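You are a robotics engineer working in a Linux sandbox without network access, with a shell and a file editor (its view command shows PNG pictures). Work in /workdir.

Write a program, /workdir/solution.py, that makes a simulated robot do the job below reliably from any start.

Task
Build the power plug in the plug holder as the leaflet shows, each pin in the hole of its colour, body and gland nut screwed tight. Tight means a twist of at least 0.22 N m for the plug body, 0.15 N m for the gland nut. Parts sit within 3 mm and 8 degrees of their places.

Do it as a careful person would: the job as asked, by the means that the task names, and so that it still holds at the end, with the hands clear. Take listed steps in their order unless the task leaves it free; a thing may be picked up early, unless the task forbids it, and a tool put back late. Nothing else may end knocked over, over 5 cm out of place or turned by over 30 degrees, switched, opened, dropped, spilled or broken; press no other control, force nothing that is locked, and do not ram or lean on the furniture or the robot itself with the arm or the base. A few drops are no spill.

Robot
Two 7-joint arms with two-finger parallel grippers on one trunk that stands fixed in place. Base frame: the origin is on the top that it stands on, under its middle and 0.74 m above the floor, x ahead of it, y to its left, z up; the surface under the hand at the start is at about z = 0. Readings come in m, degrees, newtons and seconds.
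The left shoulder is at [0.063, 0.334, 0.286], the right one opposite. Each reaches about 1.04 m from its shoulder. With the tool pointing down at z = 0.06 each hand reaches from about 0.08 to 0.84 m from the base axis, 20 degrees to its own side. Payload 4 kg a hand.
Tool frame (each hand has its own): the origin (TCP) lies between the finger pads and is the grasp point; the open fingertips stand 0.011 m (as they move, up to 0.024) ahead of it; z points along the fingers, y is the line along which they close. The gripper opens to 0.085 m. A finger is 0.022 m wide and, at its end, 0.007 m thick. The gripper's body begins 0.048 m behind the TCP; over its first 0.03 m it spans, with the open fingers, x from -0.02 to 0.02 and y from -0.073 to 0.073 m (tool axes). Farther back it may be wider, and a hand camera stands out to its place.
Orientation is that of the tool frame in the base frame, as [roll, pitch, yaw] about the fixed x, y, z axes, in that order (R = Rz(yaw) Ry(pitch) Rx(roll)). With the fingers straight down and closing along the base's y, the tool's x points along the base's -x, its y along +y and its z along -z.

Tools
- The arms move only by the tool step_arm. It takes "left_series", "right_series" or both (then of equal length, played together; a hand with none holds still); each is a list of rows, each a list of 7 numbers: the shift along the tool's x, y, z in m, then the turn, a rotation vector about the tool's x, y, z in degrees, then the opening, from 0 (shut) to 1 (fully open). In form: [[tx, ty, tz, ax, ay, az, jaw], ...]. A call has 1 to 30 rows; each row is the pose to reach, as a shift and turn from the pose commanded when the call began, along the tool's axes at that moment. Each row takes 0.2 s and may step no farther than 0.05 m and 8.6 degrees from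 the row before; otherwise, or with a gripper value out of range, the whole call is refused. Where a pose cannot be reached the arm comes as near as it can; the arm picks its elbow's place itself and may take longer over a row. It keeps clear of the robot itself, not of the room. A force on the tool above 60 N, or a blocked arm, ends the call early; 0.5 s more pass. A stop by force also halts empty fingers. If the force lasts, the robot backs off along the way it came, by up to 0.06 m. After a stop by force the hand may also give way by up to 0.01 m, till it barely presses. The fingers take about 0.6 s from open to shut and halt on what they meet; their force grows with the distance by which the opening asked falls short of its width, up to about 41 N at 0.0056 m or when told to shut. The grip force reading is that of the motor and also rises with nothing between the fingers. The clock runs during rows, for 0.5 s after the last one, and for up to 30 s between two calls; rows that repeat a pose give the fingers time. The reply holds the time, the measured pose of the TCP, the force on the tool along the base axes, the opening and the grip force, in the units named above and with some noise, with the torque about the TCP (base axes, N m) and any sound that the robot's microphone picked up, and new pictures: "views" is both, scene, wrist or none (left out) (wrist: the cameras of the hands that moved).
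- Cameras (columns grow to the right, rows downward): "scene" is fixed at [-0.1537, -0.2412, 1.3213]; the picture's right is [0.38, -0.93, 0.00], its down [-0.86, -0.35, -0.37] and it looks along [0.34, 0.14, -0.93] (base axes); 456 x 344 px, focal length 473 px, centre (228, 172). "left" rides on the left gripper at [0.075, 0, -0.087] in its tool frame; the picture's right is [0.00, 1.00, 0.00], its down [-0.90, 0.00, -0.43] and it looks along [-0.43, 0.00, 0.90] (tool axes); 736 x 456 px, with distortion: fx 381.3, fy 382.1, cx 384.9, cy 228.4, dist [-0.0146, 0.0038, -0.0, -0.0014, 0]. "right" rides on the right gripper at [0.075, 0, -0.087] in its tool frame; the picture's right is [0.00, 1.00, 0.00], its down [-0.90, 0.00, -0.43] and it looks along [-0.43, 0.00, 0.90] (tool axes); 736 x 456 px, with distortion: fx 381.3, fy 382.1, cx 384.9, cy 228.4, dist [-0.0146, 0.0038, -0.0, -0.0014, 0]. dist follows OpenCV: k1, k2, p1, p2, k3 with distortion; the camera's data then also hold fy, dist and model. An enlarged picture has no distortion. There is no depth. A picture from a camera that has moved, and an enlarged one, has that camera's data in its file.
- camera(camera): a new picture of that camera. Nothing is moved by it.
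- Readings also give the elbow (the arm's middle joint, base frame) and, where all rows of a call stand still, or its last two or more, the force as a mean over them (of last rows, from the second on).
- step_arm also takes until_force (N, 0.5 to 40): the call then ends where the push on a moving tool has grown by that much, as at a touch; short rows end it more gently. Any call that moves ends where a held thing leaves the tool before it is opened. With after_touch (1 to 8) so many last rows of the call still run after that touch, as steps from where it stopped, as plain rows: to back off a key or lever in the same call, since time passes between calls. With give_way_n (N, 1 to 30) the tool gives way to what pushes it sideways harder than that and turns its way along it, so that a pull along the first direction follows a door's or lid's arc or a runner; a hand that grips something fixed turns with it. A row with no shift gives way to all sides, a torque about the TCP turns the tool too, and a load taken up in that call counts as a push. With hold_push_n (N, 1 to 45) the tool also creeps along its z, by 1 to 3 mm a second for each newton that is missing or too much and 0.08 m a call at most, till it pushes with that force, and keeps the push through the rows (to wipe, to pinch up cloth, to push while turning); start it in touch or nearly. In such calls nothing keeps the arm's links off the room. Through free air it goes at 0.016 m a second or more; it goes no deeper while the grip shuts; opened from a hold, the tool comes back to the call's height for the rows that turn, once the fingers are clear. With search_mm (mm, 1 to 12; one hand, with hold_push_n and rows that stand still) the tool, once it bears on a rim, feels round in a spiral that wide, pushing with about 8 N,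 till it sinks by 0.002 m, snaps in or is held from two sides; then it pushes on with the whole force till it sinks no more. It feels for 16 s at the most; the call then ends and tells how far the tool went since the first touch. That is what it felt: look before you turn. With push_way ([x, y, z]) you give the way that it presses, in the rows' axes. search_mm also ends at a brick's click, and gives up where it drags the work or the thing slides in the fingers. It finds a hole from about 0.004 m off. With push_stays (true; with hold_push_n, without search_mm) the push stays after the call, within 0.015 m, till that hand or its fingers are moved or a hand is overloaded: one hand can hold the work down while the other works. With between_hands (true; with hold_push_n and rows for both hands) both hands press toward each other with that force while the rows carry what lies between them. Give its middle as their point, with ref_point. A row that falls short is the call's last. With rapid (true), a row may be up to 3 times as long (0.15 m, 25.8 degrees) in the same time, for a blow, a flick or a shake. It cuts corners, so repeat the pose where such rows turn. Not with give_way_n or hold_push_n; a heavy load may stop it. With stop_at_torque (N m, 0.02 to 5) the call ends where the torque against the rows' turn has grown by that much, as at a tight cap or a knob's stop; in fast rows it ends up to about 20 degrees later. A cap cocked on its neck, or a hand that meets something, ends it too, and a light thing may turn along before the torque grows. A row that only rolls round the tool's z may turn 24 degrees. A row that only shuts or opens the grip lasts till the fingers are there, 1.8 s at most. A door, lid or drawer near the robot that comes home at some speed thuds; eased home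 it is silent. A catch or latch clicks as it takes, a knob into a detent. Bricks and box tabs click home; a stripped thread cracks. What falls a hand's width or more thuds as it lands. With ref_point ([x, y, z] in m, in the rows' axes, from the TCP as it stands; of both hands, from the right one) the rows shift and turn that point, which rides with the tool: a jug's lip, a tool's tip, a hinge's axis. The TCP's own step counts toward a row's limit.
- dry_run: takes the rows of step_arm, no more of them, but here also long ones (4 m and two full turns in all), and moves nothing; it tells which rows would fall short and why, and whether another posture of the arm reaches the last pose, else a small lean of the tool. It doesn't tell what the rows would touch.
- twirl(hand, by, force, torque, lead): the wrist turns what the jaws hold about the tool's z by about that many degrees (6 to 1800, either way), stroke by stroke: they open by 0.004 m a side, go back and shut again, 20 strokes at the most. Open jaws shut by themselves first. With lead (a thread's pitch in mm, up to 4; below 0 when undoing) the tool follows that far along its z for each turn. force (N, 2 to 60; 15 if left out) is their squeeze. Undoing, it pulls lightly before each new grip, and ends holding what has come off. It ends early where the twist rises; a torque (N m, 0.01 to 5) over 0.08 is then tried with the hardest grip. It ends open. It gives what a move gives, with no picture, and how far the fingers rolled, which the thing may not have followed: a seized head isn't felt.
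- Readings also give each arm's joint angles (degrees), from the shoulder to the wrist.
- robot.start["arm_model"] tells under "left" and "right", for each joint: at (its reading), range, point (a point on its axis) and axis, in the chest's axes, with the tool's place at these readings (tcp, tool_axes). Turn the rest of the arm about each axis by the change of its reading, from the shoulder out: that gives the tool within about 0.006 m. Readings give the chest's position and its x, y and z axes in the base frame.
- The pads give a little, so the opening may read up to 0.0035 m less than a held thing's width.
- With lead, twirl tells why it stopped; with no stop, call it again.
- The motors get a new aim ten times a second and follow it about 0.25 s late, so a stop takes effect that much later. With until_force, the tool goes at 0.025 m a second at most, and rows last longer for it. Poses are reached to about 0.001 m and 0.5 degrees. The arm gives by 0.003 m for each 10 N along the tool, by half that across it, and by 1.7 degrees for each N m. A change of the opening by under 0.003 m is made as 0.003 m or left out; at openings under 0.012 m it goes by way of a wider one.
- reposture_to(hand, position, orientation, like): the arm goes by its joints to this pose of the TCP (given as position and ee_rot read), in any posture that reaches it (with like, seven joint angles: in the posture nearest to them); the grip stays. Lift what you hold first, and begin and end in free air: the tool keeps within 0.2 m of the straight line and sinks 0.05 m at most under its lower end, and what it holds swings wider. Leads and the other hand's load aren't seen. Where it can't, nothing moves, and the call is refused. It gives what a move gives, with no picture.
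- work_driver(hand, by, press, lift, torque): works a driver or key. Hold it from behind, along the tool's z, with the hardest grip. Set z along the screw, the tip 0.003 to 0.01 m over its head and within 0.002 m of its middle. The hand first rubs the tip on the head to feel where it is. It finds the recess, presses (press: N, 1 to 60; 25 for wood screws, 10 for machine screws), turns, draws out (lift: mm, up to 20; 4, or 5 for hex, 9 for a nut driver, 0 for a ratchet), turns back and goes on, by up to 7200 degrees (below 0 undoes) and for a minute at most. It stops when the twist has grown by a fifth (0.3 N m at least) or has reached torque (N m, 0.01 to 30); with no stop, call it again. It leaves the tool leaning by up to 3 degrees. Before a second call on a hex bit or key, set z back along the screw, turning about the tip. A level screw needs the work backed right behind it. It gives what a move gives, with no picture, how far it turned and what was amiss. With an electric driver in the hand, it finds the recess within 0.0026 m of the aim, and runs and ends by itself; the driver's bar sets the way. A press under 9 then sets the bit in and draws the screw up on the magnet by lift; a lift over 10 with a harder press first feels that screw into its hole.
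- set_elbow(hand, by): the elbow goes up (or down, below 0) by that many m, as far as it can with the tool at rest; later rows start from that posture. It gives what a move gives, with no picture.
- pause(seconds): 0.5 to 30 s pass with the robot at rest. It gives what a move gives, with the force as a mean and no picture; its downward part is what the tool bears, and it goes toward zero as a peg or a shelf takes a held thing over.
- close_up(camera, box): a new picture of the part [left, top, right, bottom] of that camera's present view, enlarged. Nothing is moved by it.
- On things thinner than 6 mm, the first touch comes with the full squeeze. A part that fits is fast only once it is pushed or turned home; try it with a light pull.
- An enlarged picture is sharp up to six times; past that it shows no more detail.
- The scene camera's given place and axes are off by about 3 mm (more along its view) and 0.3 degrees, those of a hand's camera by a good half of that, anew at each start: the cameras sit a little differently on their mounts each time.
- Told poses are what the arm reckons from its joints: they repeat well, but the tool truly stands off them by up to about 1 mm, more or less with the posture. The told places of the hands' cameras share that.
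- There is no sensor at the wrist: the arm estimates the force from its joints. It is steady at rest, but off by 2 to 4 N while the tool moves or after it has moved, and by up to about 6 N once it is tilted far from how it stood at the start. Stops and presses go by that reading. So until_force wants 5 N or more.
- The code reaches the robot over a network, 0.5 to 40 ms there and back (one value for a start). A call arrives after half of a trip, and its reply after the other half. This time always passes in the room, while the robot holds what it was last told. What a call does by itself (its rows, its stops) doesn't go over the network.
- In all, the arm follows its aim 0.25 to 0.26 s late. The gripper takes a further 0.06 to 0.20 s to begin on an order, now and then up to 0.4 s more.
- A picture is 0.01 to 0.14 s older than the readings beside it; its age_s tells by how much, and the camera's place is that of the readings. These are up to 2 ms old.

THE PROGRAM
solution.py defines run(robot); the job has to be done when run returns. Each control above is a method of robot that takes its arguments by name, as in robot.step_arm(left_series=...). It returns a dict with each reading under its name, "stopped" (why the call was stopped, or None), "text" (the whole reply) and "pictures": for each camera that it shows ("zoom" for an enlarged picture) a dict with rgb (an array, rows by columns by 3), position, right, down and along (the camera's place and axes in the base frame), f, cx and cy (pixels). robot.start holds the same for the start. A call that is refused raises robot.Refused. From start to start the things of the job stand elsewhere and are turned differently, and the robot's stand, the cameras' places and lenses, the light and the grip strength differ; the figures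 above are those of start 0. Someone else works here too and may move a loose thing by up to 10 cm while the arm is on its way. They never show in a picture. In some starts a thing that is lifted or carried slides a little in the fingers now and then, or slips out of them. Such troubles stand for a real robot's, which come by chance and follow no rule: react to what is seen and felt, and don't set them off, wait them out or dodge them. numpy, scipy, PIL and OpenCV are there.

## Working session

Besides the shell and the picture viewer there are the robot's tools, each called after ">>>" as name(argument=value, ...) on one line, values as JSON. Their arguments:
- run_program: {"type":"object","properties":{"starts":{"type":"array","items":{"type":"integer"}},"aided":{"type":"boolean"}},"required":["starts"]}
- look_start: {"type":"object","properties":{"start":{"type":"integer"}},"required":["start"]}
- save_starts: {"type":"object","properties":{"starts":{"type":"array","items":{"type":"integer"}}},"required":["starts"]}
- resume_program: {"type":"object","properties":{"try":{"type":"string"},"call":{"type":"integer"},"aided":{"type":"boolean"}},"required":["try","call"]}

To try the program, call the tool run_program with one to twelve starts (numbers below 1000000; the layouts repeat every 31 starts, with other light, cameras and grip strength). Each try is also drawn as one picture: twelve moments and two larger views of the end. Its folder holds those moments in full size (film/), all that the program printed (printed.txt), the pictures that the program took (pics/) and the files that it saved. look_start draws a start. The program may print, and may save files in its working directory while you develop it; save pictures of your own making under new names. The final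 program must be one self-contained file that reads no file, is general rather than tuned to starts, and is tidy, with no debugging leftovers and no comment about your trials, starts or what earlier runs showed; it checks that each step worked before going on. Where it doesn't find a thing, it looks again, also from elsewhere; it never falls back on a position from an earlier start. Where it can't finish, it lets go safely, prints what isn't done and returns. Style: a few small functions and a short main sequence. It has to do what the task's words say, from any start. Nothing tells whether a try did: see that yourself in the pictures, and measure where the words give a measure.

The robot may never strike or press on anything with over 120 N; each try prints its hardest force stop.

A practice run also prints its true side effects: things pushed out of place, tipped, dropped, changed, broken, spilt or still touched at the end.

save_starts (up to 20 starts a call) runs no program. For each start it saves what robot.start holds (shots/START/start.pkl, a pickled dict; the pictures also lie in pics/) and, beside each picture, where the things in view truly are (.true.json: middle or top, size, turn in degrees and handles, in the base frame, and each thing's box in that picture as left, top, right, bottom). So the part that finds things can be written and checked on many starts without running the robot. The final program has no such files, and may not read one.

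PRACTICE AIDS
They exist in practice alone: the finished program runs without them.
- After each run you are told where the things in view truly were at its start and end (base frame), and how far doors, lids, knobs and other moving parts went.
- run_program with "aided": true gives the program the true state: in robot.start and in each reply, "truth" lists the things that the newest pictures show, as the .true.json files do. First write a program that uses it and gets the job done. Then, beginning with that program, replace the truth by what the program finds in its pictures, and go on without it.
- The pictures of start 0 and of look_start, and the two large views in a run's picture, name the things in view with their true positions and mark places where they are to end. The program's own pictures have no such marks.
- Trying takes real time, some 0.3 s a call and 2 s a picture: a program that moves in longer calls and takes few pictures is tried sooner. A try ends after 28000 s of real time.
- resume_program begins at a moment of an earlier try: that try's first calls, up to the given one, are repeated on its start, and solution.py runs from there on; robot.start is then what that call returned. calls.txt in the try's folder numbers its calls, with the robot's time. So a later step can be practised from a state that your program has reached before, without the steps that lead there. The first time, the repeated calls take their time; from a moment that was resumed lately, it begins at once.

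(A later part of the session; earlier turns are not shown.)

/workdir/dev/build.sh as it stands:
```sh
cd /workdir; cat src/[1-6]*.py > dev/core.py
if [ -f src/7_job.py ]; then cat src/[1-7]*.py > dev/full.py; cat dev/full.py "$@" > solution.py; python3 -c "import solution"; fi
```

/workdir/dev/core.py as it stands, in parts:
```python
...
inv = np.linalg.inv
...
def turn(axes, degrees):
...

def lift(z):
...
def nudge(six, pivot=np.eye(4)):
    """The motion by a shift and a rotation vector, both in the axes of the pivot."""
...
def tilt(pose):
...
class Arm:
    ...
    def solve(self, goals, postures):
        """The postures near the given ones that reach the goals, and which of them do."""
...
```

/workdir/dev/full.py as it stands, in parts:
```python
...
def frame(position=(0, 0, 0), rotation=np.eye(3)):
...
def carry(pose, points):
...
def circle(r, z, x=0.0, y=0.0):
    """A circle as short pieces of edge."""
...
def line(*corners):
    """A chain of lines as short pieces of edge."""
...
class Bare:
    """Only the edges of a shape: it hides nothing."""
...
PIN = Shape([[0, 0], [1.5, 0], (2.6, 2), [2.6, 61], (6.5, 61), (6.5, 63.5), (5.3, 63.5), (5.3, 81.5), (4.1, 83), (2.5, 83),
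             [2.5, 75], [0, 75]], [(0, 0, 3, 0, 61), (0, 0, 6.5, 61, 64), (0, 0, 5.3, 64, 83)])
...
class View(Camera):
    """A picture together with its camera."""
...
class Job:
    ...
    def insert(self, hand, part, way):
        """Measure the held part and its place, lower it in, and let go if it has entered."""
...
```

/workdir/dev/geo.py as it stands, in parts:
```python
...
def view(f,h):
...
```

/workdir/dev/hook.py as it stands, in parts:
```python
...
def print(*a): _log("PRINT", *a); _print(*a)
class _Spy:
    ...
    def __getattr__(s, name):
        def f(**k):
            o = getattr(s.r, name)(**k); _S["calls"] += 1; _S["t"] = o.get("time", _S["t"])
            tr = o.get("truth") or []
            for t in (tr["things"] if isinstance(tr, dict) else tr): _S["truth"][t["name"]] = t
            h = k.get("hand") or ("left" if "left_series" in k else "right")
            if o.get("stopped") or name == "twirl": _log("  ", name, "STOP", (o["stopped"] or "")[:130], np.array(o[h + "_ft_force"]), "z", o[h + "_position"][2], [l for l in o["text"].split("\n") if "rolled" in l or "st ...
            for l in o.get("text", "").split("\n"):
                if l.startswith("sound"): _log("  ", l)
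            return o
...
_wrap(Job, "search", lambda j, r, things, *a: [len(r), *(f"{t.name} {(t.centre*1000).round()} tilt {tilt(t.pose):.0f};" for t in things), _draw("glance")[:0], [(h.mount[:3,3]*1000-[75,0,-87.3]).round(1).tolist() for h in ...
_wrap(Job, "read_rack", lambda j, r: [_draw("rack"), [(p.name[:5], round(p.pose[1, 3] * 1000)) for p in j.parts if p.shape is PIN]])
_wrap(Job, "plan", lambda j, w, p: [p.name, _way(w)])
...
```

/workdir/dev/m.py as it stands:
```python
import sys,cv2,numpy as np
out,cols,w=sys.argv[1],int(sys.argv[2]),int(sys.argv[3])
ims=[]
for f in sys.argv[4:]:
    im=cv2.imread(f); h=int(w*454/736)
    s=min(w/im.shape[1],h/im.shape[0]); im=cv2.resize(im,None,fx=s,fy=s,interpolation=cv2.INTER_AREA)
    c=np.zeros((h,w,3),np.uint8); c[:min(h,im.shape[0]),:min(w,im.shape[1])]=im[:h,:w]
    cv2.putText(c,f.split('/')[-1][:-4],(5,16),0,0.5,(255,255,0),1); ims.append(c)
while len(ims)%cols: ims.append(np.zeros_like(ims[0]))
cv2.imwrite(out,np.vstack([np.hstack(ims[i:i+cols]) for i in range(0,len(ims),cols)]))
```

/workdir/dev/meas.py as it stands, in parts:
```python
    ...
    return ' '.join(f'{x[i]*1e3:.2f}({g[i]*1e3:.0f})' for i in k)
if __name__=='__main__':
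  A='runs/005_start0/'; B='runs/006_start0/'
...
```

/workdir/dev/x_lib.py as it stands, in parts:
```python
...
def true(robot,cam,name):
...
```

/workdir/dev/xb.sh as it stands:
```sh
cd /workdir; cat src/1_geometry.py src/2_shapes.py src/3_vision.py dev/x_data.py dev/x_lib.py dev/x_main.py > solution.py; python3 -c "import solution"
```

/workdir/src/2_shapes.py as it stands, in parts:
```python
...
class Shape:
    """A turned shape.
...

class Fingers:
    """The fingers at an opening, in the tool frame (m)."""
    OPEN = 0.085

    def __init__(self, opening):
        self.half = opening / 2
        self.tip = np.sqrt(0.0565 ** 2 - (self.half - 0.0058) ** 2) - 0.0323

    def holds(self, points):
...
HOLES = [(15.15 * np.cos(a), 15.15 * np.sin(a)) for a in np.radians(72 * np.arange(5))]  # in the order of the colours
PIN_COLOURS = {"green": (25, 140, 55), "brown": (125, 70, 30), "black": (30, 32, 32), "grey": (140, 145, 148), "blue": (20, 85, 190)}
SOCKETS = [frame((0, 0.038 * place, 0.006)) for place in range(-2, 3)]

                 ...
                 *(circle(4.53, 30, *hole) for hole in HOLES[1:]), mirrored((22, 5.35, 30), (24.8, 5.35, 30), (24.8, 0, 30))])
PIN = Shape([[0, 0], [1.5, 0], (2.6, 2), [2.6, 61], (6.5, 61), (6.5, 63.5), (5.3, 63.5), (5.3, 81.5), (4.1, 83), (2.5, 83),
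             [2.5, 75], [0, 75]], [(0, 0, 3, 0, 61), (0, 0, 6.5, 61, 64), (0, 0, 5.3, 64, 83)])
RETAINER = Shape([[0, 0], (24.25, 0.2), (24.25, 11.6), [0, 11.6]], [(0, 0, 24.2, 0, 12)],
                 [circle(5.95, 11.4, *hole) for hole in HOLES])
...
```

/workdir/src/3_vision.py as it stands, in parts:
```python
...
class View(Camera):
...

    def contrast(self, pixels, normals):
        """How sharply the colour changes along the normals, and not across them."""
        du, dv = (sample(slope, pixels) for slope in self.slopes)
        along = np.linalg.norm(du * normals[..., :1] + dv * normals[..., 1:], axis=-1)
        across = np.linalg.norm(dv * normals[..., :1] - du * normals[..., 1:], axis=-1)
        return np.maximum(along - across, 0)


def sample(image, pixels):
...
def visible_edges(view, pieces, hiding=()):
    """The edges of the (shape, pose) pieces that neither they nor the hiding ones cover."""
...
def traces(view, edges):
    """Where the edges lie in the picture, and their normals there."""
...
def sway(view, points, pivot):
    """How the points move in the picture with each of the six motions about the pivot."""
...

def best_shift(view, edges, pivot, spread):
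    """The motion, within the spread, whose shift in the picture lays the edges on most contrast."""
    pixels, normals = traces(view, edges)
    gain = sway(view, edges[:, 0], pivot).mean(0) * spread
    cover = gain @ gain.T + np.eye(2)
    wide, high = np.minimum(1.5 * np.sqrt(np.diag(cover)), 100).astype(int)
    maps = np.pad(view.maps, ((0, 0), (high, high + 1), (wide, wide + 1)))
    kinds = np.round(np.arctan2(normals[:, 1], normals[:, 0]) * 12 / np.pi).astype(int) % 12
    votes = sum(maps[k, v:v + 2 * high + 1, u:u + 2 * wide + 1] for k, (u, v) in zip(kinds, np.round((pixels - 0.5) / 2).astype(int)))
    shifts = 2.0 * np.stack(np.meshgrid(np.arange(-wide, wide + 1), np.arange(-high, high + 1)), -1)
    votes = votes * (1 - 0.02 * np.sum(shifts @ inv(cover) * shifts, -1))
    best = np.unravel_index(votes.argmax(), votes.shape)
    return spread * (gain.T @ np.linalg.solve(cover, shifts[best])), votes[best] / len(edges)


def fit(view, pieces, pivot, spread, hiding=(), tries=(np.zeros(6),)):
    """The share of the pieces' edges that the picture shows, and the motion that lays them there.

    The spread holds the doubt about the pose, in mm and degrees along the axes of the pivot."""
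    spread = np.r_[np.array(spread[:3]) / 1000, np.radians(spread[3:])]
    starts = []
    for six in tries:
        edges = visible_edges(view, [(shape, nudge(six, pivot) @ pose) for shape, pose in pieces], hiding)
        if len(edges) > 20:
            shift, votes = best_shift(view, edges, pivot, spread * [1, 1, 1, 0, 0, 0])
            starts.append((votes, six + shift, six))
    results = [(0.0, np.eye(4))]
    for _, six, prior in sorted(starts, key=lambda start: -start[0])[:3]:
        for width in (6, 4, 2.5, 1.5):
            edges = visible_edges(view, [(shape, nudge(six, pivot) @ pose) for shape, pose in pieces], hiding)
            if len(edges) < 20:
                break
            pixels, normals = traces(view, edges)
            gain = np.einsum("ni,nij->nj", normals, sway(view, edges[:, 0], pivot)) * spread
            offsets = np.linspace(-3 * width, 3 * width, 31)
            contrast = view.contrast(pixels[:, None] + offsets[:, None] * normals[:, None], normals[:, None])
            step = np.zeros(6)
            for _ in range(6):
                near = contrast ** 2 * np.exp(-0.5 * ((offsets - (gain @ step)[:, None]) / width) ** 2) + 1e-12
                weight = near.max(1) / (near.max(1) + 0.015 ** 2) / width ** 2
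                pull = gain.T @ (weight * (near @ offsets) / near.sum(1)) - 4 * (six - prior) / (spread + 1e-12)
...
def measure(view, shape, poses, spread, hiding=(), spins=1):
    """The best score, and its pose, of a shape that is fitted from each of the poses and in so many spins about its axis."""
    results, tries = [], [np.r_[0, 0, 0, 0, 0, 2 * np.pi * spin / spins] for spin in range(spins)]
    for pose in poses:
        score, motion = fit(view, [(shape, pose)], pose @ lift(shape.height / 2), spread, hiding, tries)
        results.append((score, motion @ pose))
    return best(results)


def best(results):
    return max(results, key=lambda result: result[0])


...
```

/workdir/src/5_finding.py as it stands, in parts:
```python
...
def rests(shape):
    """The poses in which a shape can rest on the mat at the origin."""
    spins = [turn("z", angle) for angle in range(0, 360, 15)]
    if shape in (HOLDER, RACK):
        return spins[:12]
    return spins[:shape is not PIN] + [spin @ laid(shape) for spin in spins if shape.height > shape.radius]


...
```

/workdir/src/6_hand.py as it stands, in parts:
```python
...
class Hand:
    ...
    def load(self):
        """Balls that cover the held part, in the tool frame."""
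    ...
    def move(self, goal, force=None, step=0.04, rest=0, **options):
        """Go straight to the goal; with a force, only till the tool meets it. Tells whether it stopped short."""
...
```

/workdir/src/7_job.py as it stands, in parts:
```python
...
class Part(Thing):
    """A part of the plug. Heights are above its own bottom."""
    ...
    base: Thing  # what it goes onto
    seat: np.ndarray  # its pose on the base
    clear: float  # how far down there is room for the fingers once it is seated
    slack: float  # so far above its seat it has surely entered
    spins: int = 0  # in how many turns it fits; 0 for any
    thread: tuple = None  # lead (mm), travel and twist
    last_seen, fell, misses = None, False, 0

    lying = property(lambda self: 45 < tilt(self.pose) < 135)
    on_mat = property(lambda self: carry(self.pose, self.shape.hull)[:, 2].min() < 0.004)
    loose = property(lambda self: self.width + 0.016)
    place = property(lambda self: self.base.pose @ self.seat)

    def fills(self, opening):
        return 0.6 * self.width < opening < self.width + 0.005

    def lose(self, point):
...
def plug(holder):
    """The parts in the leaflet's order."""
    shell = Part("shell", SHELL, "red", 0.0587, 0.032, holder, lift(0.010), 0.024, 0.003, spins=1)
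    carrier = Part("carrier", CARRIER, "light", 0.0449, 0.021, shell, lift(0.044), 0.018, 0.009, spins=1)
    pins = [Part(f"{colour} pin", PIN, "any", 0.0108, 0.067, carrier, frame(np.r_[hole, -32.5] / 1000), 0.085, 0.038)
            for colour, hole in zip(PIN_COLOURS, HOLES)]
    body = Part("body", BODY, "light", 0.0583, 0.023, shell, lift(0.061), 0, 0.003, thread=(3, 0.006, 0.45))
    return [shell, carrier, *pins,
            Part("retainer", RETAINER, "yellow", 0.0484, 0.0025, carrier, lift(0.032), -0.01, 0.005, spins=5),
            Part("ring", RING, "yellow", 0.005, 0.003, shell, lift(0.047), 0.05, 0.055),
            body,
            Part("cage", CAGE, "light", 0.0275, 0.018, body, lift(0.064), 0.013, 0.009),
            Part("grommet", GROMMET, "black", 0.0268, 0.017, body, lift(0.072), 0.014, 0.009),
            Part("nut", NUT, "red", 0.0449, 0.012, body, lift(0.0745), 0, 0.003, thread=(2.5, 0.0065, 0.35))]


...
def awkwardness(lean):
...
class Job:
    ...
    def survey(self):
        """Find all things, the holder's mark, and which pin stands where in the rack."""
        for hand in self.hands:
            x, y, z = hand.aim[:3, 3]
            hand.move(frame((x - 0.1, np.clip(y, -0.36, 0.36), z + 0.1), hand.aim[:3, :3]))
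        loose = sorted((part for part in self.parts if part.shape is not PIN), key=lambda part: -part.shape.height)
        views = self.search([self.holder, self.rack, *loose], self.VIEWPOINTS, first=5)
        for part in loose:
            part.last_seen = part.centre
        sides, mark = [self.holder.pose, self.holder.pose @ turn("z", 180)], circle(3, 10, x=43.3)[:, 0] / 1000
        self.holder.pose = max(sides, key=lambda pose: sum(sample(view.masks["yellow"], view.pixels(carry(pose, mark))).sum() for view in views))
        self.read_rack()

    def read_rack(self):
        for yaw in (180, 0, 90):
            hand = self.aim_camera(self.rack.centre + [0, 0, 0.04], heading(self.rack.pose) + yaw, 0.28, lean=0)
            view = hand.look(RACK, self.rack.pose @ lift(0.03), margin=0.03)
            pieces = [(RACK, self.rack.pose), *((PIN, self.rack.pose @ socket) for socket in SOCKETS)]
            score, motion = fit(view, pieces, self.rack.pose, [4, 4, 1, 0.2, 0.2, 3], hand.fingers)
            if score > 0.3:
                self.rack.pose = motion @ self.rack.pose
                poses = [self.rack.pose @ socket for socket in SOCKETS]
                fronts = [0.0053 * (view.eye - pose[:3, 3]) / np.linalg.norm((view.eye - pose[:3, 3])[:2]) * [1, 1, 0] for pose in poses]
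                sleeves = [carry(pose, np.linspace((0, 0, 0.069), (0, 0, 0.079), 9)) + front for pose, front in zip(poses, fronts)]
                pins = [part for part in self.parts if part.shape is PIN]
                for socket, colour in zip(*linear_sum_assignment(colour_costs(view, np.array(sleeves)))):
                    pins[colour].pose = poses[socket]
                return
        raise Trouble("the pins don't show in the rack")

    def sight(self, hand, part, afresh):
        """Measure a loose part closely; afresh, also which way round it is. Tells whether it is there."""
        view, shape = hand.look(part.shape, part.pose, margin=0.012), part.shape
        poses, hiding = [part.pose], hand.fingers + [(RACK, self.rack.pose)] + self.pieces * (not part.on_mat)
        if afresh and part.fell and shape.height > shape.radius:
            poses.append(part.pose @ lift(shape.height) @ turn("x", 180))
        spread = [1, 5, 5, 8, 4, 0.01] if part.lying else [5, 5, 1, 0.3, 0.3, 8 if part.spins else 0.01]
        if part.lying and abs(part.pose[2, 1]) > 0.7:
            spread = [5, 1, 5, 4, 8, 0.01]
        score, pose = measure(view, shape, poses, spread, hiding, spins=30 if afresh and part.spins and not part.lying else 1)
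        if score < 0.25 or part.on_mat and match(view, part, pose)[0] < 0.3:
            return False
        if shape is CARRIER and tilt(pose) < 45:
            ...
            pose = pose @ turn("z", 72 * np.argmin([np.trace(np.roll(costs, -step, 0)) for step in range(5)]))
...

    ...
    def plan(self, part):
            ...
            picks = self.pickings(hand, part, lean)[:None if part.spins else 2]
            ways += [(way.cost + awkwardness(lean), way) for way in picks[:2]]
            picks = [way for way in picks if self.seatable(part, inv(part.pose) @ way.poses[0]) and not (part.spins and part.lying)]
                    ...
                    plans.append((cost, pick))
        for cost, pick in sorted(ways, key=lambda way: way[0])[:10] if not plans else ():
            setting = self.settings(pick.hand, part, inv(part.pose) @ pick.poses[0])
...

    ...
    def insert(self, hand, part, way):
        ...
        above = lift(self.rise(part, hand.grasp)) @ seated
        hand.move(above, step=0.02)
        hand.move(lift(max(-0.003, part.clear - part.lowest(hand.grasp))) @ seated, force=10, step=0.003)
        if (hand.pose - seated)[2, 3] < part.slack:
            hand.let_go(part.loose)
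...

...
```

View /workdir/dev/a.png

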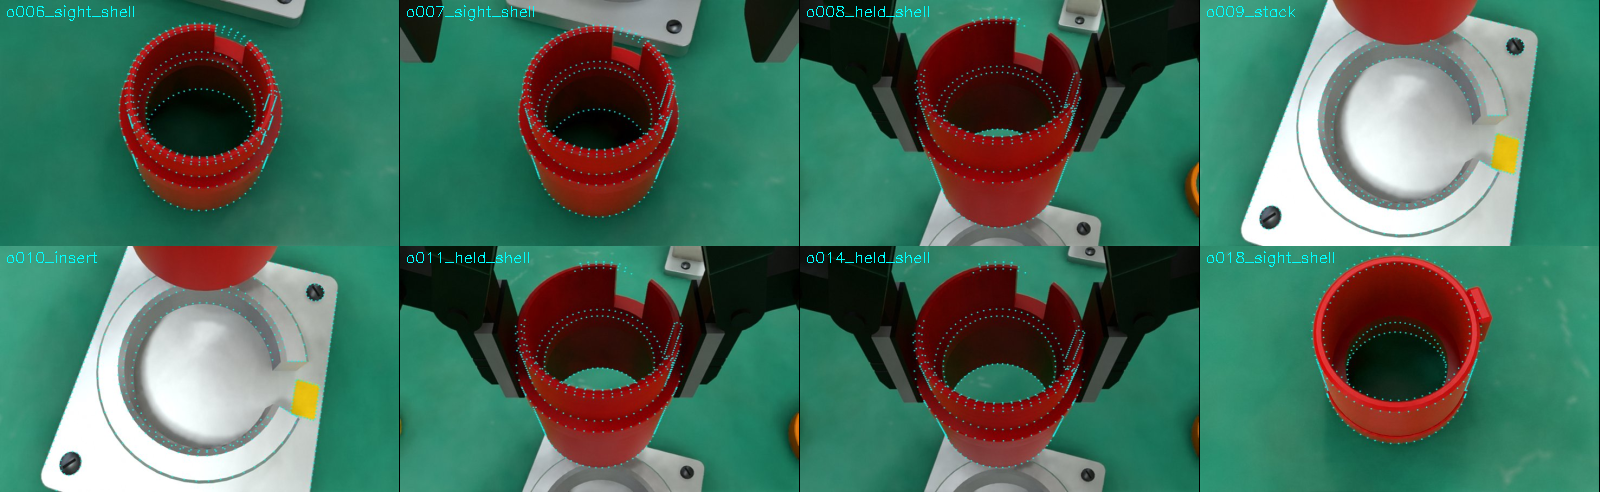

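```bash
cd /workdir; python3 - <<'E'
import re
p='src/3_vision.py'; s=open(p).read()
a=s.index('def best_shift'); b=s.index('def best(results)')
s=s[:a]+'''def best_shift(view, edges, pivot, spread):
    """The motion, within the spread, whose shift in the picture lays the edges on most contrast."""
    pixels, normals = traces(view, edges)
    gain = sway(view, edges[:, 0], pivot).mean(0) * spread
    cover = gain @ gain.T + np.eye(2)
    wide, high = np.minimum(1.5 * np.sqrt(np.diag(cover)), 100).astype(int)
    maps = np.pad(view.maps, ((0, 0), (high, high + 1), (wide, wide + 1)))
    kinds = np.round(np.arctan2(normals[:, 1], normals[:, 0]) * 12 / np.pi).astype(int) % 12
    corners = np.round((pixels - 0.5) / 2).astype(int)
    votes = sum(maps[kind, v:v + 2 * high + 1, u:u + 2 * wide + 1] for kind, (u, v) in zip(kinds, corners))
    shifts = 2.0 * np.stack(np.meshgrid(np.arange(-wide, wide + 1), np.arange(-high, high + 1)), -1)
    votes = votes * (1 - 0.02 * np.sum(shifts @ inv(cover) * shifts, -1))
    return spread * (gain.T @ np.linalg.solve(cover, shifts.reshape(-1, 2)[votes.argmax()]))


def fit(view, pieces, pivot, spread, hiding=()):
    """The share of the pieces' edges that the picture shows, and the motion that lays them there.

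    The spread holds the doubt about the pose, in mm and degrees along the axes of the pivot."""
    spread, six = np.r_[np.array(spread[:3]) / 1000, np.radians(spread[3:])], np.zeros(6)
    for width in (None, 6, 4, 2.5, 1.5):
        edges = visible_edges(view, [(shape, nudge(six, pivot) @ pose) for shape, pose in pieces], hiding)
        if len(edges) < 20:
            return 0.0, np.eye(4)
        if width is None:
            six = best_shift(view, edges, pivot, spread * [1, 1, 1, 0, 0, 0])
            continue
        gain = np.einsum("ni,nij->nj", traces(view, edges)[1], sway(view, edges[:, 0], pivot)) * spread
        offsets, step = np.linspace(-3 * width, 3 * width, 31), np.zeros(6)
        contrast = view.contrast(edges, offsets)
        for _ in range(6):
            near = contrast ** 2 * np.exp(-0.5 * ((offsets - (gain @ step)[:, None]) / width) ** 2) + 1e-12
            weight = near.max(1) / (near.max(1) + 0.015 ** 2) / width ** 2
            pull = gain.T @ (weight * (near @ offsets) / near.sum(1)) - 4 * six / (spread + 1e-12)
            step = np.linalg.solve(gain.T * weight @ gain + 4 * np.eye(6), pull)
        six = six + step * spread
    peak = contrast[:, 12:19].max(1)
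    return np.mean(peak / (peak + 0.01) * (peak >= 0.8 * contrast[:, 5:26].max(1))), nudge(six, pivot)


def measure(view, shape, poses, spread, hiding=()):
    """The best score, and its pose, of a shape that is fitted from each of the poses."""
    fits = [fit(view, [(shape, pose)], pose @ lift(shape.height / 2), spread, hiding) for pose in poses]
    return best((score, motion @ pose) for (score, motion), pose in zip(fits, poses))


def likely_spins(view, shape, pose, hiding):
    """The few turns of the pose about its axis at which the picture shows most of the shape's edges."""
    poses = np.array([pose @ turn("z", angle) for angle in range(0, 360, 3)])
    peaks = [view.contrast(visible_edges(view, [(shape, pose)], hiding), np.arange(-4, 5)).max(1) for pose in poses]
    votes = np.array([np.sum(peak / (peak + 0.01) - 0.4) for peak in peaks])
    votes[(votes < np.roll(votes, 1)) | (votes < np.roll(votes, -1))] = -np.inf
    return poses[np.argsort(-votes)[:3]]


'''+s[b:]
s=s.replace('''    def contrast(self, pixels, normals):
        """How sharply the colour changes along the normals, and not across them."""
        du, dv = (sample(slope, pixels) for slope in self.slopes)
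''','''    def contrast(self, edges, offsets):
        """How sharply the colour changes across the edges, and not along them, so many pixels beside them."""
        pixels, normals = (values[:, None] for values in traces(self, edges))
        du, dv = (sample(slope, pixels + offsets[:, None] * normals) for slope in self.slopes)
''')
s=s.replace('''        along = np.linalg.norm(du * normals[..., :1] + dv * normals[..., 1:], axis=-1)
        across = np.linalg.norm(dv * normals[..., :1] - du * normals[..., 1:], axis=-1)
        return np.maximum(along - across, 0)''','''        across = np.linalg.norm(du * normals[..., :1] + dv * normals[..., 1:], axis=-1)
        along = np.linalg.norm(dv * normals[..., :1] - du * normals[..., 1:], axis=-1)
        return np.maximum(across - along, 0)''')
open(p,'w').write(s)
p='src/7_job.py'; s=open(p).read()
s=s.replace('''        score, pose = measure(view, shape, poses, spread, hiding, spins=30 if afresh and part.spins and not part.lying else 1)
''','''        score, pose = measure(view, shape, poses, spread, hiding)
        if afresh and part.spins and tilt(pose) < 45 and score > 0.15:
            score, pose = measure(view, shape, likely_spins(view, shape, pose, hiding), [1, 1, 1, 0.3, 0.3, 4], hiding)
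''')
s=s.replace("ways += [(way.cost + awkwardness(lean), way) for way in picks[:2]]","ways += [(way.cost + awkwardness(lean), way) for way in picks[:1]]")
s=s.replace("sorted(ways, key=lambda way: way[0])[:10] if not plans else ()","ways if not plans else ()")
open(p,'w').write(s)
p='dev/hook.py'; s=open(p).read()
s=s.replace("def fit(view, pieces, pivot, spread, hiding=(), tries=(np.zeros(6),)):","def fit(view, pieces, pivot, spread, hiding=()):").replace("hiding, tries)","hiding)")
open(p,'w').write(s)
E
sh dev/build.sh dev/hook.py
```

```text
(no output)
```

>>> run_program(starts=[0], aided=true)

```text
start 0: the program ran to its end; ended at 370 s after 240 calls; force stops 0; side effects: none; picture: runs/036_start0/film.png
truly, at the start (base frame, m): plug shell middle [0.262, 0.005, 0.032], turned 169.0 degrees; contact carrier middle [0.109, 0.142, 0.015], turned 171.0 degrees; green contact pin middle [0.23, -0.248, 0.049], turned -90.0 degrees; brown contact pin middle [0.23, -0.134, 0.048], turned -90.0 degrees; black contact pin middle [0.23, -0.286, 0.048], turned -90.0 degrees; grey contact pin middle [0.23, -0.172, 0.048], turned -90.0 degrees; blue contact pin middle [0.23, -0.21, 0.048], turned -90.0 degrees; pin retainer middle [0.408, 0.107, 0.006], turned -23.0 degrees; sealing ring middle [0.109, 0.029, 0.004], turned 86.0 degrees; clamping cage middle [0.447, -0.342, 0.012], turned -158.0 degrees; cable grommet middle [0.403, -0.171, 0.013], turned -177.0 degrees; plug body middle [0.317, 0.335, 0.03], turned 155.0 degrees; gland nut middle [0.103, -0.141, 0.017], turned -160.0 degrees; leaflet middle [0.594, 0.055, 0.133], turned -94.0 degrees; parts carton middle [0.605, -0.34, 0.075], turned -92.0 degrees
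truly, at the end (base frame, m): plug shell middle [0.238, 0.125, 0.042], turned -88.0 degrees; contact carrier middle [0.238, 0.125, 0.069], turned -86.0 degrees; green contact pin middle [0.224, 0.124, 0.062], turned -175.0 degrees; brown contact pin middle [0.23, -0.134, 0.048], turned -90.0 degrees; black contact pin middle [0.23, -0.286, 0.048], turned -90.0 degrees; grey contact pin middle [0.23, -0.172, 0.048], turned -90.0 degrees; blue contact pin middle [0.23, -0.21, 0.048], turned -90.0 degrees; pin retainer middle [0.408, 0.107, 0.006], turned -23.0 degrees; sealing ring middle [0.109, 0.029, 0.004], turned 86.0 degrees; clamping cage middle [0.447, -0.342, 0.012], turned -158.0 degrees; cable grommet middle [0.403, -0.171, 0.013], turned -177.0 degrees; plug body middle [0.317, 0.335, 0.03], turned 155.0 degrees; gland nut middle [0.103, -0.141, 0.017], turned -160.0 degrees
No look at [0.16, 0.42]: reposture_to was refused: it found no way there; nothing moved.
Trying again: the green pin doesn't sit in its place.
Trying again: the green pin didn't go in.
Trying again: the green pin didn't go in.
Trying again: there is no room to set the green pin down.
Trying again: the green pin doesn't sit in its place.
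Trying again: the green pin doesn't sit in its place.
Trying again: the green pin doesn't sit in its place.
Trying again: there is no room to set the green pin down.
Trying again: the green pin doesn't sit in its place.
Trying again: the green pin doesn't sit in its place.
Not done: green pin, brown pin, black pin, grey pin, blue pin, retainer, ring, body, cage, grommet, nut, because the green pin could not be built in.
```

```bash
cd /workdir; cut -c1-230 runs/036_start0/log.txt | sed -n 3,42p; ls runs/036_start0/*.jpg | sed -n 6,32p | xargs -n1 basename | tr '\n' ' '
```

```text
  82.1 #23  read_rack o5 [0.66] [-1.4 -0.4  1.2 -0.  -0.2 -0. ] [('green', -248), ('brown', -134), ('black', -286), ('grey ', -172), ('blue ', -210)] [0.3s]
  82.1 #23  plan shell right lean 0 yaw -246 cost 0.16 at [261.34   3.54  51.06] [0.8s]
  89.8 #26  sight shell True o6 [0.53, 0.59, 0.54, 0.53] [ 0.  -0.   0.1  0.  -0.  -0.5] [261.7   4.5  32.5] yaw 79.0 tilt 0 true [262.   5.  32.] yaw 79 tilt 0 [1.0s]
  89.8 #26  plan shell right lean 0 yaw -251 cost 0.02 at [261.73   4.46  51.6 ] [0.8s]
  93.6 #29  sight shell True o7 [0.6, 0.59, 0.55, 0.56] [ 0.  -0.2  0.1  0.1  0.   0.1] [261.9   4.4  32.7] yaw 79.1 tilt 0 true [262.   5.  32.] yaw 79 tilt 0 [1.0s]
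  96.7 #32  sight shell True o8 [0.66] [ 0.  -0.2 -0.1 -0.1  0.1  0.1] [262.1   4.4  32.6] yaw 79.3 tilt 0 true [262.   5.  32.] yaw 79 tilt 0 [0.1s]
 110.9 #40  sight_held shell o9 [0.64] [-0.2 -0.   0.  -0.1 -0.1  0.1] right lean -0 yaw -150 cost 0.14 at [242.19 125.86  61.03] 0.0587 [0.1s]
 110.9 #41  sight_stack o10 [0.62] [ 2.   0.7 -0.4  0.   0.   0.1] [0.1s]
 116.6 #43     step_arm STOP stopped in row 16 (right hand): the force on the tool changed by as much as was asked; the commanded pose now lies on the row's li [ 0.7 -0.9  3.1] z 0.0618 []
 116.6 #43     let_go shell part at [-0.2  0.1  1.1 -0.1  0.1 -0.1] [ 0.7 -0.9  3.1]
 120.0 #46  insert o11 [0.67] [ 0.  0. -0.  0.  0.  0.] [0.3s]
 121.0 #48  sight_stack o12 [0.76] [-0.  -0.2  0.7 -0.  -0.  -0.1] [0.1s]
 121.0 #49  check shell True o13 [0.48, 0.43, 0.25] [-0.1  0.2  0.8  0.3 -0.4  0.4] [ 0.1  0.4  0.8  0.3 -0.4  0.4] true [239. 125.  42.] yaw -180 tilt 0 [0.3s]
 121.0 #49  plan carrier right lean 0 yaw 30 cost 0.14 at [109.7  141.99  42.69] [0.3s]
 132.0 #52  sight carrier True o14 [0.81, 0.91, 0.81, 0.81] [-0.   0.1  0.4  0.  -0.  -0. ] [109.5 141.2  15.5] yaw 80.7 tilt 0 true [109. 142.  15.] yaw 81 tilt 0 [0.6s]
 132.0 #52  plan carrier right lean 0 yaw 36 cost 0.02 at [109.52 141.19  43.19] [0.3s]
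 134.9 #55  sight carrier True o15 [0.91, 0.91, 0.81, 0.81] [-0.2  0.3  0.   0.  -0.   0. ] [109.2 141.1  15.6] yaw 80.7 tilt 0 true [109. 142.  15.] yaw 81 tilt 0 [0.7s]
 137.6 #58  sight carrier True o16 [0.89] [ 0.1 -0.2  0.4  0.   0.1 -0.1] [109.5 141.2  15.9] yaw 80.7 tilt 0 true [109. 142.  15.] yaw 81 tilt 0 [0.1s]
 158.4 #66  sight_held carrier o17 [0.79] [-0.6 -0.4  0.3  0.2 -0.  -0.1] right lean -0 yaw -225 cost 0.33 at [240.34 125.76  97.62] 0.0444 [0.1s]
 158.4 #67  sight_stack o18 [0.6] [ 0.2 -0.4  0.  -0.  -0.2 -0.1] [0.1s]
 162.8 #69     let_go carrier part at [-0.4 -0.2 -0.2 -0.2  0.1 -0.7] [-1.5 -2.2  9.6]
 166.4 #72  insert o19 [0.47] [-0.   0.   0.  -0.   0.  -0.6] [0.4s]
 167.5 #74  sight_stack o20 [0.82] [-0.1 -0.1 -0.3  0.1 -0.   0.1] [0.2s]
 167.5 #75  check carrier True o21 [0.91, 0.91, 0.91] [-0.3  0.4 -7.9 -0.   0.3 -0.7] [-0.3  0.3 -0.1 -0.2  0.2 -0.7] true [240. 125.  69.] yaw -180 tilt 0 [0.3s]
 167.5 #75  plan green pin left lean 0 yaw -120 cost 0.26 at [ 229.7  -248.16   98.37] [0.5s]
 188.8 #83  sight green pin True o22 [0.52] [-0.3 -1.6  1.3 -0.1  0.1  0. ] [ 229.5 -249.8   49.9] yaw -0.0 tilt 0 true [ 230. -248.   49.] yaw -180 tilt 0 [0.1s]
 190.9 #86  sight green pin True o23 [0.59] [ 0.2  0.2  0.3 -0.2  0.1 -0. ] [ 229.7 -249.6   50.3] yaw -0.0 tilt 0 true [ 230. -248.   49.] yaw -180 tilt 0 [0.1s]
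 203.0 #95  sight_held green pin o24 [0.53] [-1.2  0.6  1.7 -0.5  1.5  0. ] left lean 1 yaw -90 cost 0.14 at [226.27 125.66 131.56] 0.0108 [0.1s]
 203.0 #96  sight_stack o25 [0.79] [-0.9  2.4 -1.   0.2  0.2 -0.1] [0.2s]
 209.1 #98     let_go green pin part at [   0.4   -0.6   17.3   -0.2   -0.4 -150. ] [ 2.6 -1.3  0.6]
 212.5 #101 insert o26 [0.89] [-0.  -0.1  0.   0.  -0.  -0.1] [0.4s]
 213.6 #103 sight_stack o27 [0.7] [0.3 0.3 0.1 0.  0.5 0.1] [0.2s]
 213.6 #104 check green pin False o28 [0.45, 0.57, 0.61] [-0.5 -1.  -9.5  1.1 -0.9 -0. ] [ 0.2 -0.2  8.5  1.1 -0.9 -0. ] true [225. 125.  62.] yaw -150 tilt 0 [0.4s]
 213.6 #104 PRINT Trying again: the green pin doesn't sit in its place.
 213.6 #104 plan green pin left lean 0 yaw -75 cost 0.05 at [226.05 124.71 120.92] [0.5s]
 217.0 #107 sight green pin True o29 [0.63] [ 0.6 -0.8 -0.5 -0.   0.4 -0. ] [225.1 124.8  70.7] yaw 179.8 tilt 1 true [225. 125.  62.] yaw -150 tilt 0 [0.1s]
 219.1 #110 sight green pin True o30 [0.66] [ 0.1 -0.2 -1.9  0.2  0.2 -0. ] [225.1 124.9  68.8] yaw 179.8 tilt 2 true [225. 125.  62.] yaw -150 tilt 0 [0.1s]
 228.2 #118 sight_held green pin o31 [0.42] [ 0.9 -0.8  1.6  0.1  1.9  0. ] left lean -1 yaw -90 cost 0.07 at [224.41 122.59 130.69] 0.0103 [0.1s]
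 228.2 #119 sight_stack o32 [0.72] [ 0.1  0.1  0.1  0.4  0.1 -0. ] [0.2s]
 231.2 #121    step_arm STOP stopped in row 5 (left hand): the force on the tool changed by as much as was asked; the commanded pose now lies on the row's line [ 1.6 -0.5  0.4] z 0.182 []
o006_sight_shell.jpg o007_sight_shell.jpg o008_sight_shell.jpg o009_held_shell.jpg o010_stack.jpg o011_insert.jpg o012_stack.jpg o013_check_shell.jpg o014_sight_carrier.jpg o015_sight_carrier.jpg o016_sight_carrier.jpg o017_held_carrier.jpg o018_stack.jpg o019_insert.jpg o020_stack.jpg o021_check_carrier.jpg o022_sight_green_pin.jpg o023_sight_green_pin.jpg o024_held_green_pin.jpg o025_stack.jpg o026_insert.jpg o027_stack.jpg o028_check_green_pin.jpg o029_sight_green_pin.jpg o030_sight_green_pin.jpg o031_held_green_pin.jpg o032_stack.jpg 
```

```bash
cd /workdir; python3 dev/m.py dev/a.png 4 400 runs/036_start0/o013*.jpg runs/036_start0/o019*.jpg runs/036_start0/o02[3-9]*.jpg
```

```text
(no output)
```

View /workdir/dev/a.png

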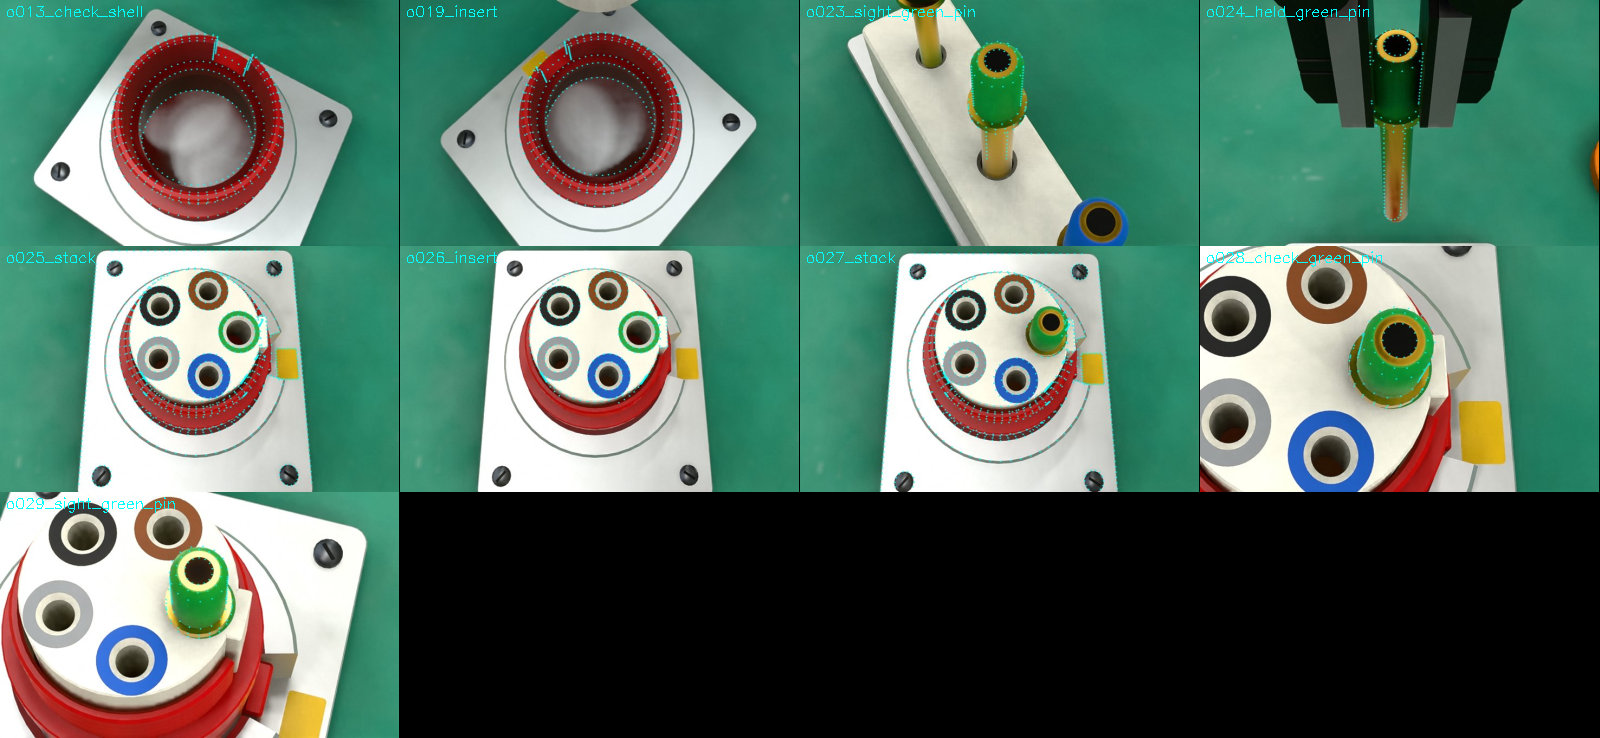

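```bash
cd /workdir; python3 - <<'E'
import json,glob
for f in sorted(glob.glob('shots/0/pics/*scene.true.json')):
    d=json.load(open(f)); t=d['things'] if isinstance(d,dict) else d
    for x in t: print(x['name'], x.get('size'), x['centre'])
E
ls runs/036_start0/pics | grep zoom.png | tr '\n' ' '; cat runs/036_start0/pics/$(ls runs/036_start0/pics | grep zoom.json | head -1)
```

```text
plug shell [0.059, 0.062, 0.064] [0.262, 0.005, 0.032]
contact carrier [0.045, 0.047, 0.03] [0.109, 0.142, 0.015]
green contact pin [0.013, 0.013, 0.085] [0.23, -0.248, 0.049]
brown contact pin [0.013, 0.013, 0.083] [0.23, -0.134, 0.048]
black contact pin [0.013, 0.013, 0.083] [0.23, -0.286, 0.048]
grey contact pin [0.013, 0.013, 0.083] [0.23, -0.172, 0.048]
blue contact pin [0.013, 0.013, 0.083] [0.23, -0.21, 0.048]
pin retainer [0.048, 0.048, 0.012] [0.408, 0.107, 0.006]
sealing ring [0.059, 0.059, 0.008] [0.109, 0.029, 0.004]
clamping cage [0.028, 0.028, 0.024] [0.447, -0.342, 0.012]
cable grommet [0.027, 0.027, 0.025] [0.403, -0.171, 0.013]
plug body [0.059, 0.059, 0.079] [0.317, 0.335, 0.03]
gland nut [0.045, 0.045, 0.033] [0.103, -0.141, 0.017]
leaflet [0.42, 0.193, 0.265] [0.594, 0.055, 0.133]
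parts carton [0.28, 0.2, 0.15] [0.605, -0.34, 0.075]
032_zoom.png 036_zoom.png 039_zoom.png 043_zoom.png 053_zoom.png 054_zoom.png 062_zoom.png 063_zoom.png 067_zoom.png 070_zoom.png 073_zoom.png 083_zoom.png 084_zoom.png 092_zoom.png 093_zoom.png 103_zoom.png 106_zoom.png 116_zoom.png 117_zoom.png 125_zoom.png 126_zoom.png 129_zoom.png 132_zoom.png 141_zoom.png 142_zoom.png 150_zoom.png 151_zoom.png 161_zoom.png 162_zoom.png 169_zoom.png 170_zoom.png 174_zoom.png 177_zoom.png 185_zoom.png 186_zoom.png 194_zoom.png 195_zoom.png 198_zoom.png 202_zoom.png 210_zoom.png 211_zoom.png 219_zoom.png 220_zoom.png 223_zoom.png 226_zoom.png 235_zoom.png 236_zoom.png 243_zoom.png 244_zoom.png 248_zoom.png 251_zoom.png 259_zoom.png 260_zoom.png 268_zoom.png 269_zoom.png {"position": [0.3513, -0.2097, 0.3103], "right": [-0.0, -1.0, -0.001], "down": [-0.9004, -0.0004, 0.4353], "along": [-0.4352, 0.0009, -0.9004], "f": 763.8, "cx": 366.9, "cy": 244.0, "age_s": 0.094}
```

```bash
cd /workdir; python3 - <<'E'
import cv2,numpy as np
r='runs/036_start0/'
ims=[cv2.imread(r+n) for n in ('o023_sight_green_pin.jpg','o028_check_green_pin.jpg','o024_held_green_pin.jpg')]
out=[]
for im in ims:
    h,w=im.shape[:2]; print(h,w)
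    c=im[20:h-20, w//2-110:w//2+110]; out.append(cv2.resize(c,(440,840),interpolation=cv2.INTER_CUBIC))
cv2.imwrite('dev/a.png',np.hstack(out))
E
```

```text
454 736
454 736
454 736
```

View /workdir/dev/a.png

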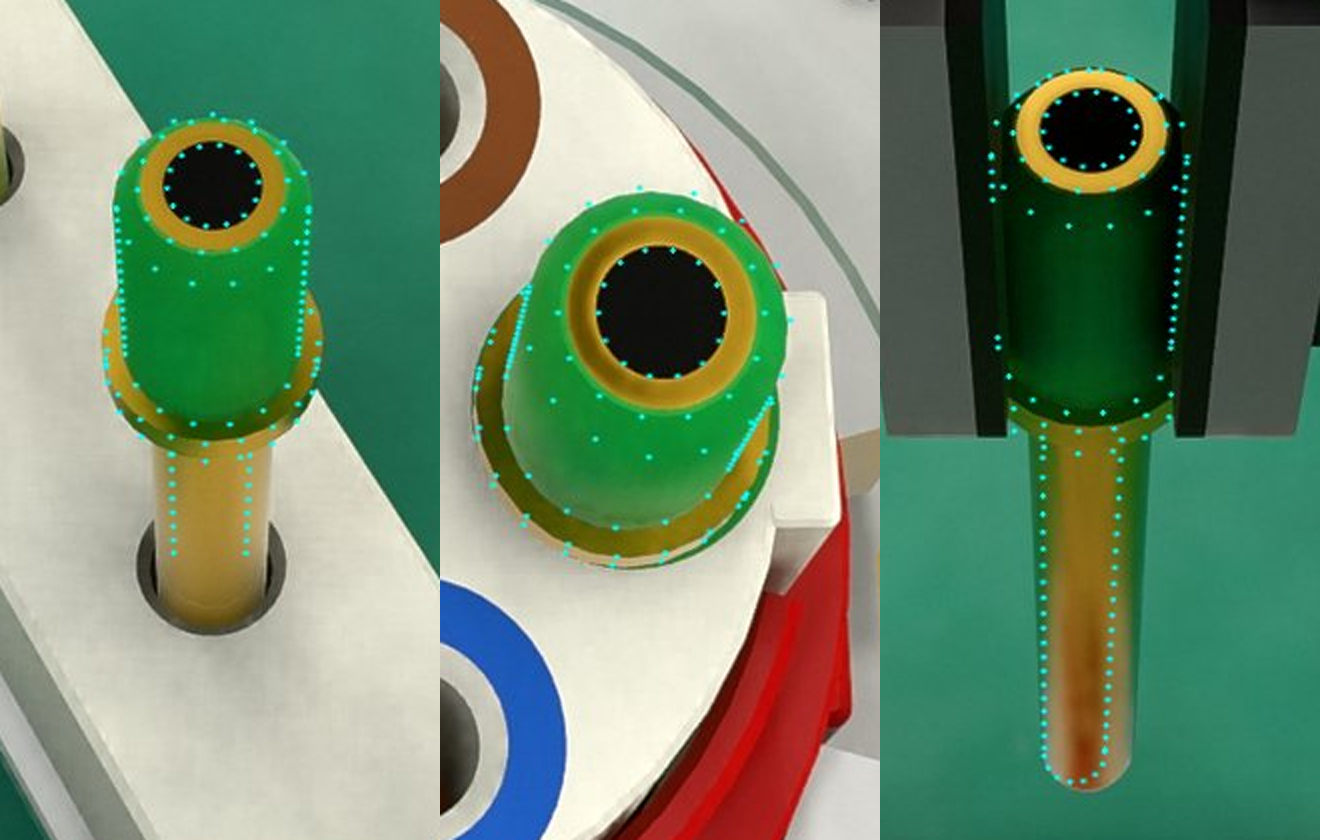

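```bash
cd /workdir; cat > dev/cal.py <<'E'
import sys, json; sys.path.insert(0,'dev')
from full import *
from PIL import Image
np.set_printoptions(suppress=True, precision=2, linewidth=200)
def load(path):
    j=json.load(open(path+'.json')); j['rgb']=np.array(Image.open(path+'.png').convert('RGB'))
    R=Rotation.from_matrix(np.array([j['right'],j['down'],j['along']]).T).as_matrix()
    return View(j, frame(j['position'],R))
def vis(view, shape, pose, edges):
    class E:
        def edges(self, eye): return edges/1000
        holds=Bare(shape).holds
    return E()
def ring(view, shape, pose, r, z, dr=0.6, dz=1.2):
    base=circle(r,z); out=[]
    e=carry(pose, base/1000); rays=view.eye-e[:,0]
    steps=np.r_[0.0006:0.004:0.0006,0.004:0.13:0.0016][:,None,None]
    free=~shape.holds(carry(inv(pose), e[:,0]+steps*rays/np.linalg.norm(rays,axis=1,keepdims=True))).any(0)
    for a in np.arange(-dr,dr+.01,.05):
        for b in np.arange(-dz,dz+.01,.1):
            e=carry(pose, ((base*[(r+a)/r,(r+a)/r,1]+[0,0,b])/1000)[free])
            c=view.contrast(e,np.zeros(1))[:,0]; out.append((np.mean(np.sqrt(c)),r+a,z+b))
    return np.array(max(out)), free.sum()
def flank(view, pose, z0, z1, rs):
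    eye=carry(inv(pose),view.eye); bearing=np.arctan2(eye[1],eye[0]); res=[]
    for s in (-1,1):
        out=[]
        for r in rs:
            a=bearing+s*np.arccos(r/1000/np.hypot(*eye[:2]))
            e=carry(pose,line((r*np.cos(a),r*np.sin(a),z0),(r*np.cos(a),r*np.sin(a),z1))/1000)
            out.append((view.contrast(e,np.zeros(1)).mean(),r))
        res.append(max(out)[1])
    return np.mean(res), res
if __name__=='__main__':
    for n,pos in (('103',(0.23,-0.248,0.0085)),('106',(0.23,-0.248,0.0085)),('126',(0.225,0.125,0.0215)),('129',(0.225,0.125,0.0215)),('132',(0.225,0.125,0.0215))):
        v=load(f'runs/036_start0/pics/{n}_zoom'); s,p=measure(v,PIN,[frame(pos)],[4,4,0.01,.01,.01,.01])
        print(n,round(s,2),p[:3,3]*1000)
        print('  ',*[ring(v,PIN,p,r,z)[0][1:] for r,z in ((2.5,83),(4.1,83),(5.3,81.5),(5.3,63.5),(6.5,63.5),(6.5,61))], flank(v,p,66,80,np.arange(4.5,6.3,.05))[0], flank(v,p,36,46,np.arange(2,4.5,.05))[0])
    v=load('runs/036_start0/pics/032_zoom')
    for y in (-0.134,-0.172,-0.21,-0.286):
        s,p=measure(v,PIN,[frame((0.23,y,0.0065))],[4,4,0.01,.01,.01,.01]); print(y,round(s,2),flank(v,p,66,80,np.arange(4.5,6.3,.05))[0], flank(v,p,36,46,np.arange(2,4.5,.05))[0])
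E
python3 dev/cal.py
```

```text
103 0.38 [ 229.69 -246.62    8.5 ]
   [ 2.75 83.1 ] [ 4.05 82.9 ] [ 5.45 81.2 ] [ 5.5 64.4] [ 6.75 64.6 ] [ 6.75 62.1 ] 5.4999999999999964 4.024999999999993
106 0.45 [ 229.58 -246.77    8.5 ]
   [ 2.75 83.1 ] [ 4.05 83.  ] [ 5.6 80.3] [ 5.5 64.3] [ 6.8 64.5] [ 6.6 61.3] 5.4999999999999964 3.8749999999999933
126 0.22 [224.23 126.41  21.5 ]
   [ 2.75 83.2 ] [ 4.  83.3] [ 5.6 80.8] [ 5.65 64.7 ] [ 6.75 64.6 ] [ 6.35 62.1 ] 5.599999999999996 3.974999999999993
129 0.36 [223.85 125.79  21.5 ]
   [ 2.7 83.2] [ 4.05 83.1 ] [ 5.55 81.  ] [ 5.5 64.3] [ 6.8 64.7] [ 6.7 61.4] 5.524999999999997 3.349999999999995
132 0.41 [223.81 125.25  21.5 ]
   [ 2.75 83.2 ] [ 4.05 83.  ] [ 5.65 80.9 ] [ 5.55 64.4 ] [ 6.8 64.4] [ 6.75 61.9 ] 5.549999999999996 3.8749999999999933
-0.134 0.58 5.3749999999999964 2.7249999999999974
-0.172 0.54 5.524999999999997 2.7249999999999974
-0.21 0.58 5.3249999999999975 2.799999999999997
-0.286 0.65 5.3249999999999975 2.6999999999999975
```

```bash
cd /workdir; python3 - <<'E'
p='src/2_shapes.py'; s=open(p).read()
a=s.index('PIN = Shape('); b=s.index('RETAINER =')
s=s[:a]+'PIN, EARTH_PIN = Pin(2.75, 83), Pin(3.8, 85)\n'+s[b:]
s=s.replace('''class Fingers:''','''class Pin(Shape):
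    def __init__(self, shaft, length):
        head = [(6.7, -21), (6.7, -18.6), (5.5, -18.6), (5.5, -2), (4.05, 0), (2.75, 0)]
        super().__init__([[0, 0], [shaft / 2, 0], [shaft, 2], [shaft, length - 21], *((r, length + z) for r, z in head),
                          [2.75, length - 8], [0, length - 8]],
                         [(0, 0, shaft, 0, length - 21), (0, 0, 6.7, length - 21, length - 18), (0, 0, 5.5, length - 18, length)])


class Fingers:''')
s=s.replace("0.038 * place, 0.006)","0.038 * place, 0.0065)")
open(p,'w').write(s)
p='src/5_finding.py'; s=open(p).read()
s=s.replace("spins[:shape is not PIN]","spins[:not isinstance(shape, Pin)]")
open(p,'w').write(s)
p='src/7_job.py'; s=open(p).read()
s=s.replace('''    pins = [Part(f"{colour} pin", PIN, "any", 0.0108, 0.067, carrier, frame(np.r_[hole, -32.5] / 1000), 0.085, 0.038)
            for colour, hole in zip(PIN_COLOURS, HOLES)]''','''    pins = [Part(f"{colour} pin", shape, "any", 0.0108, shape.height - 0.017, carrier,
                 frame(np.r_[hole, 50.5] / 1000) @ lift(-shape.height), shape.height + 0.002, 0.038)
            for colour, hole, shape in zip(PIN_COLOURS, HOLES, [EARTH_PIN] + 4 * [PIN])]''')
s=s.replace("part.shape is not PIN","not part.is_pin").replace("part.shape is PIN","part.is_pin")
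s=s.replace('''    lying = property''','''    is_pin = property(lambda self: isinstance(self.shape, Pin))
    lying = property''')
s=s.replace('''        hand.move(above, step=0.02)
        hand.move(way.poses[-1])
        if hand.held:''','''        hand.move(above, step=0.02)
        if hand.held:''')
open(p,'w').write(s)
p='dev/hook.py'; s=open(p).read()
s=s.replace("p.shape is PIN","p.is_pin")
s=s.replace('(o["stopped"] or "")[:130]','(o["stopped"] or "").replace("the force on the tool changed by as much as was asked", "until_force").split("; the commanded")[0][:110]')
open(p,'w').write(s)
E
sh dev/build.sh dev/hook.py
```

```text
(no output)
```

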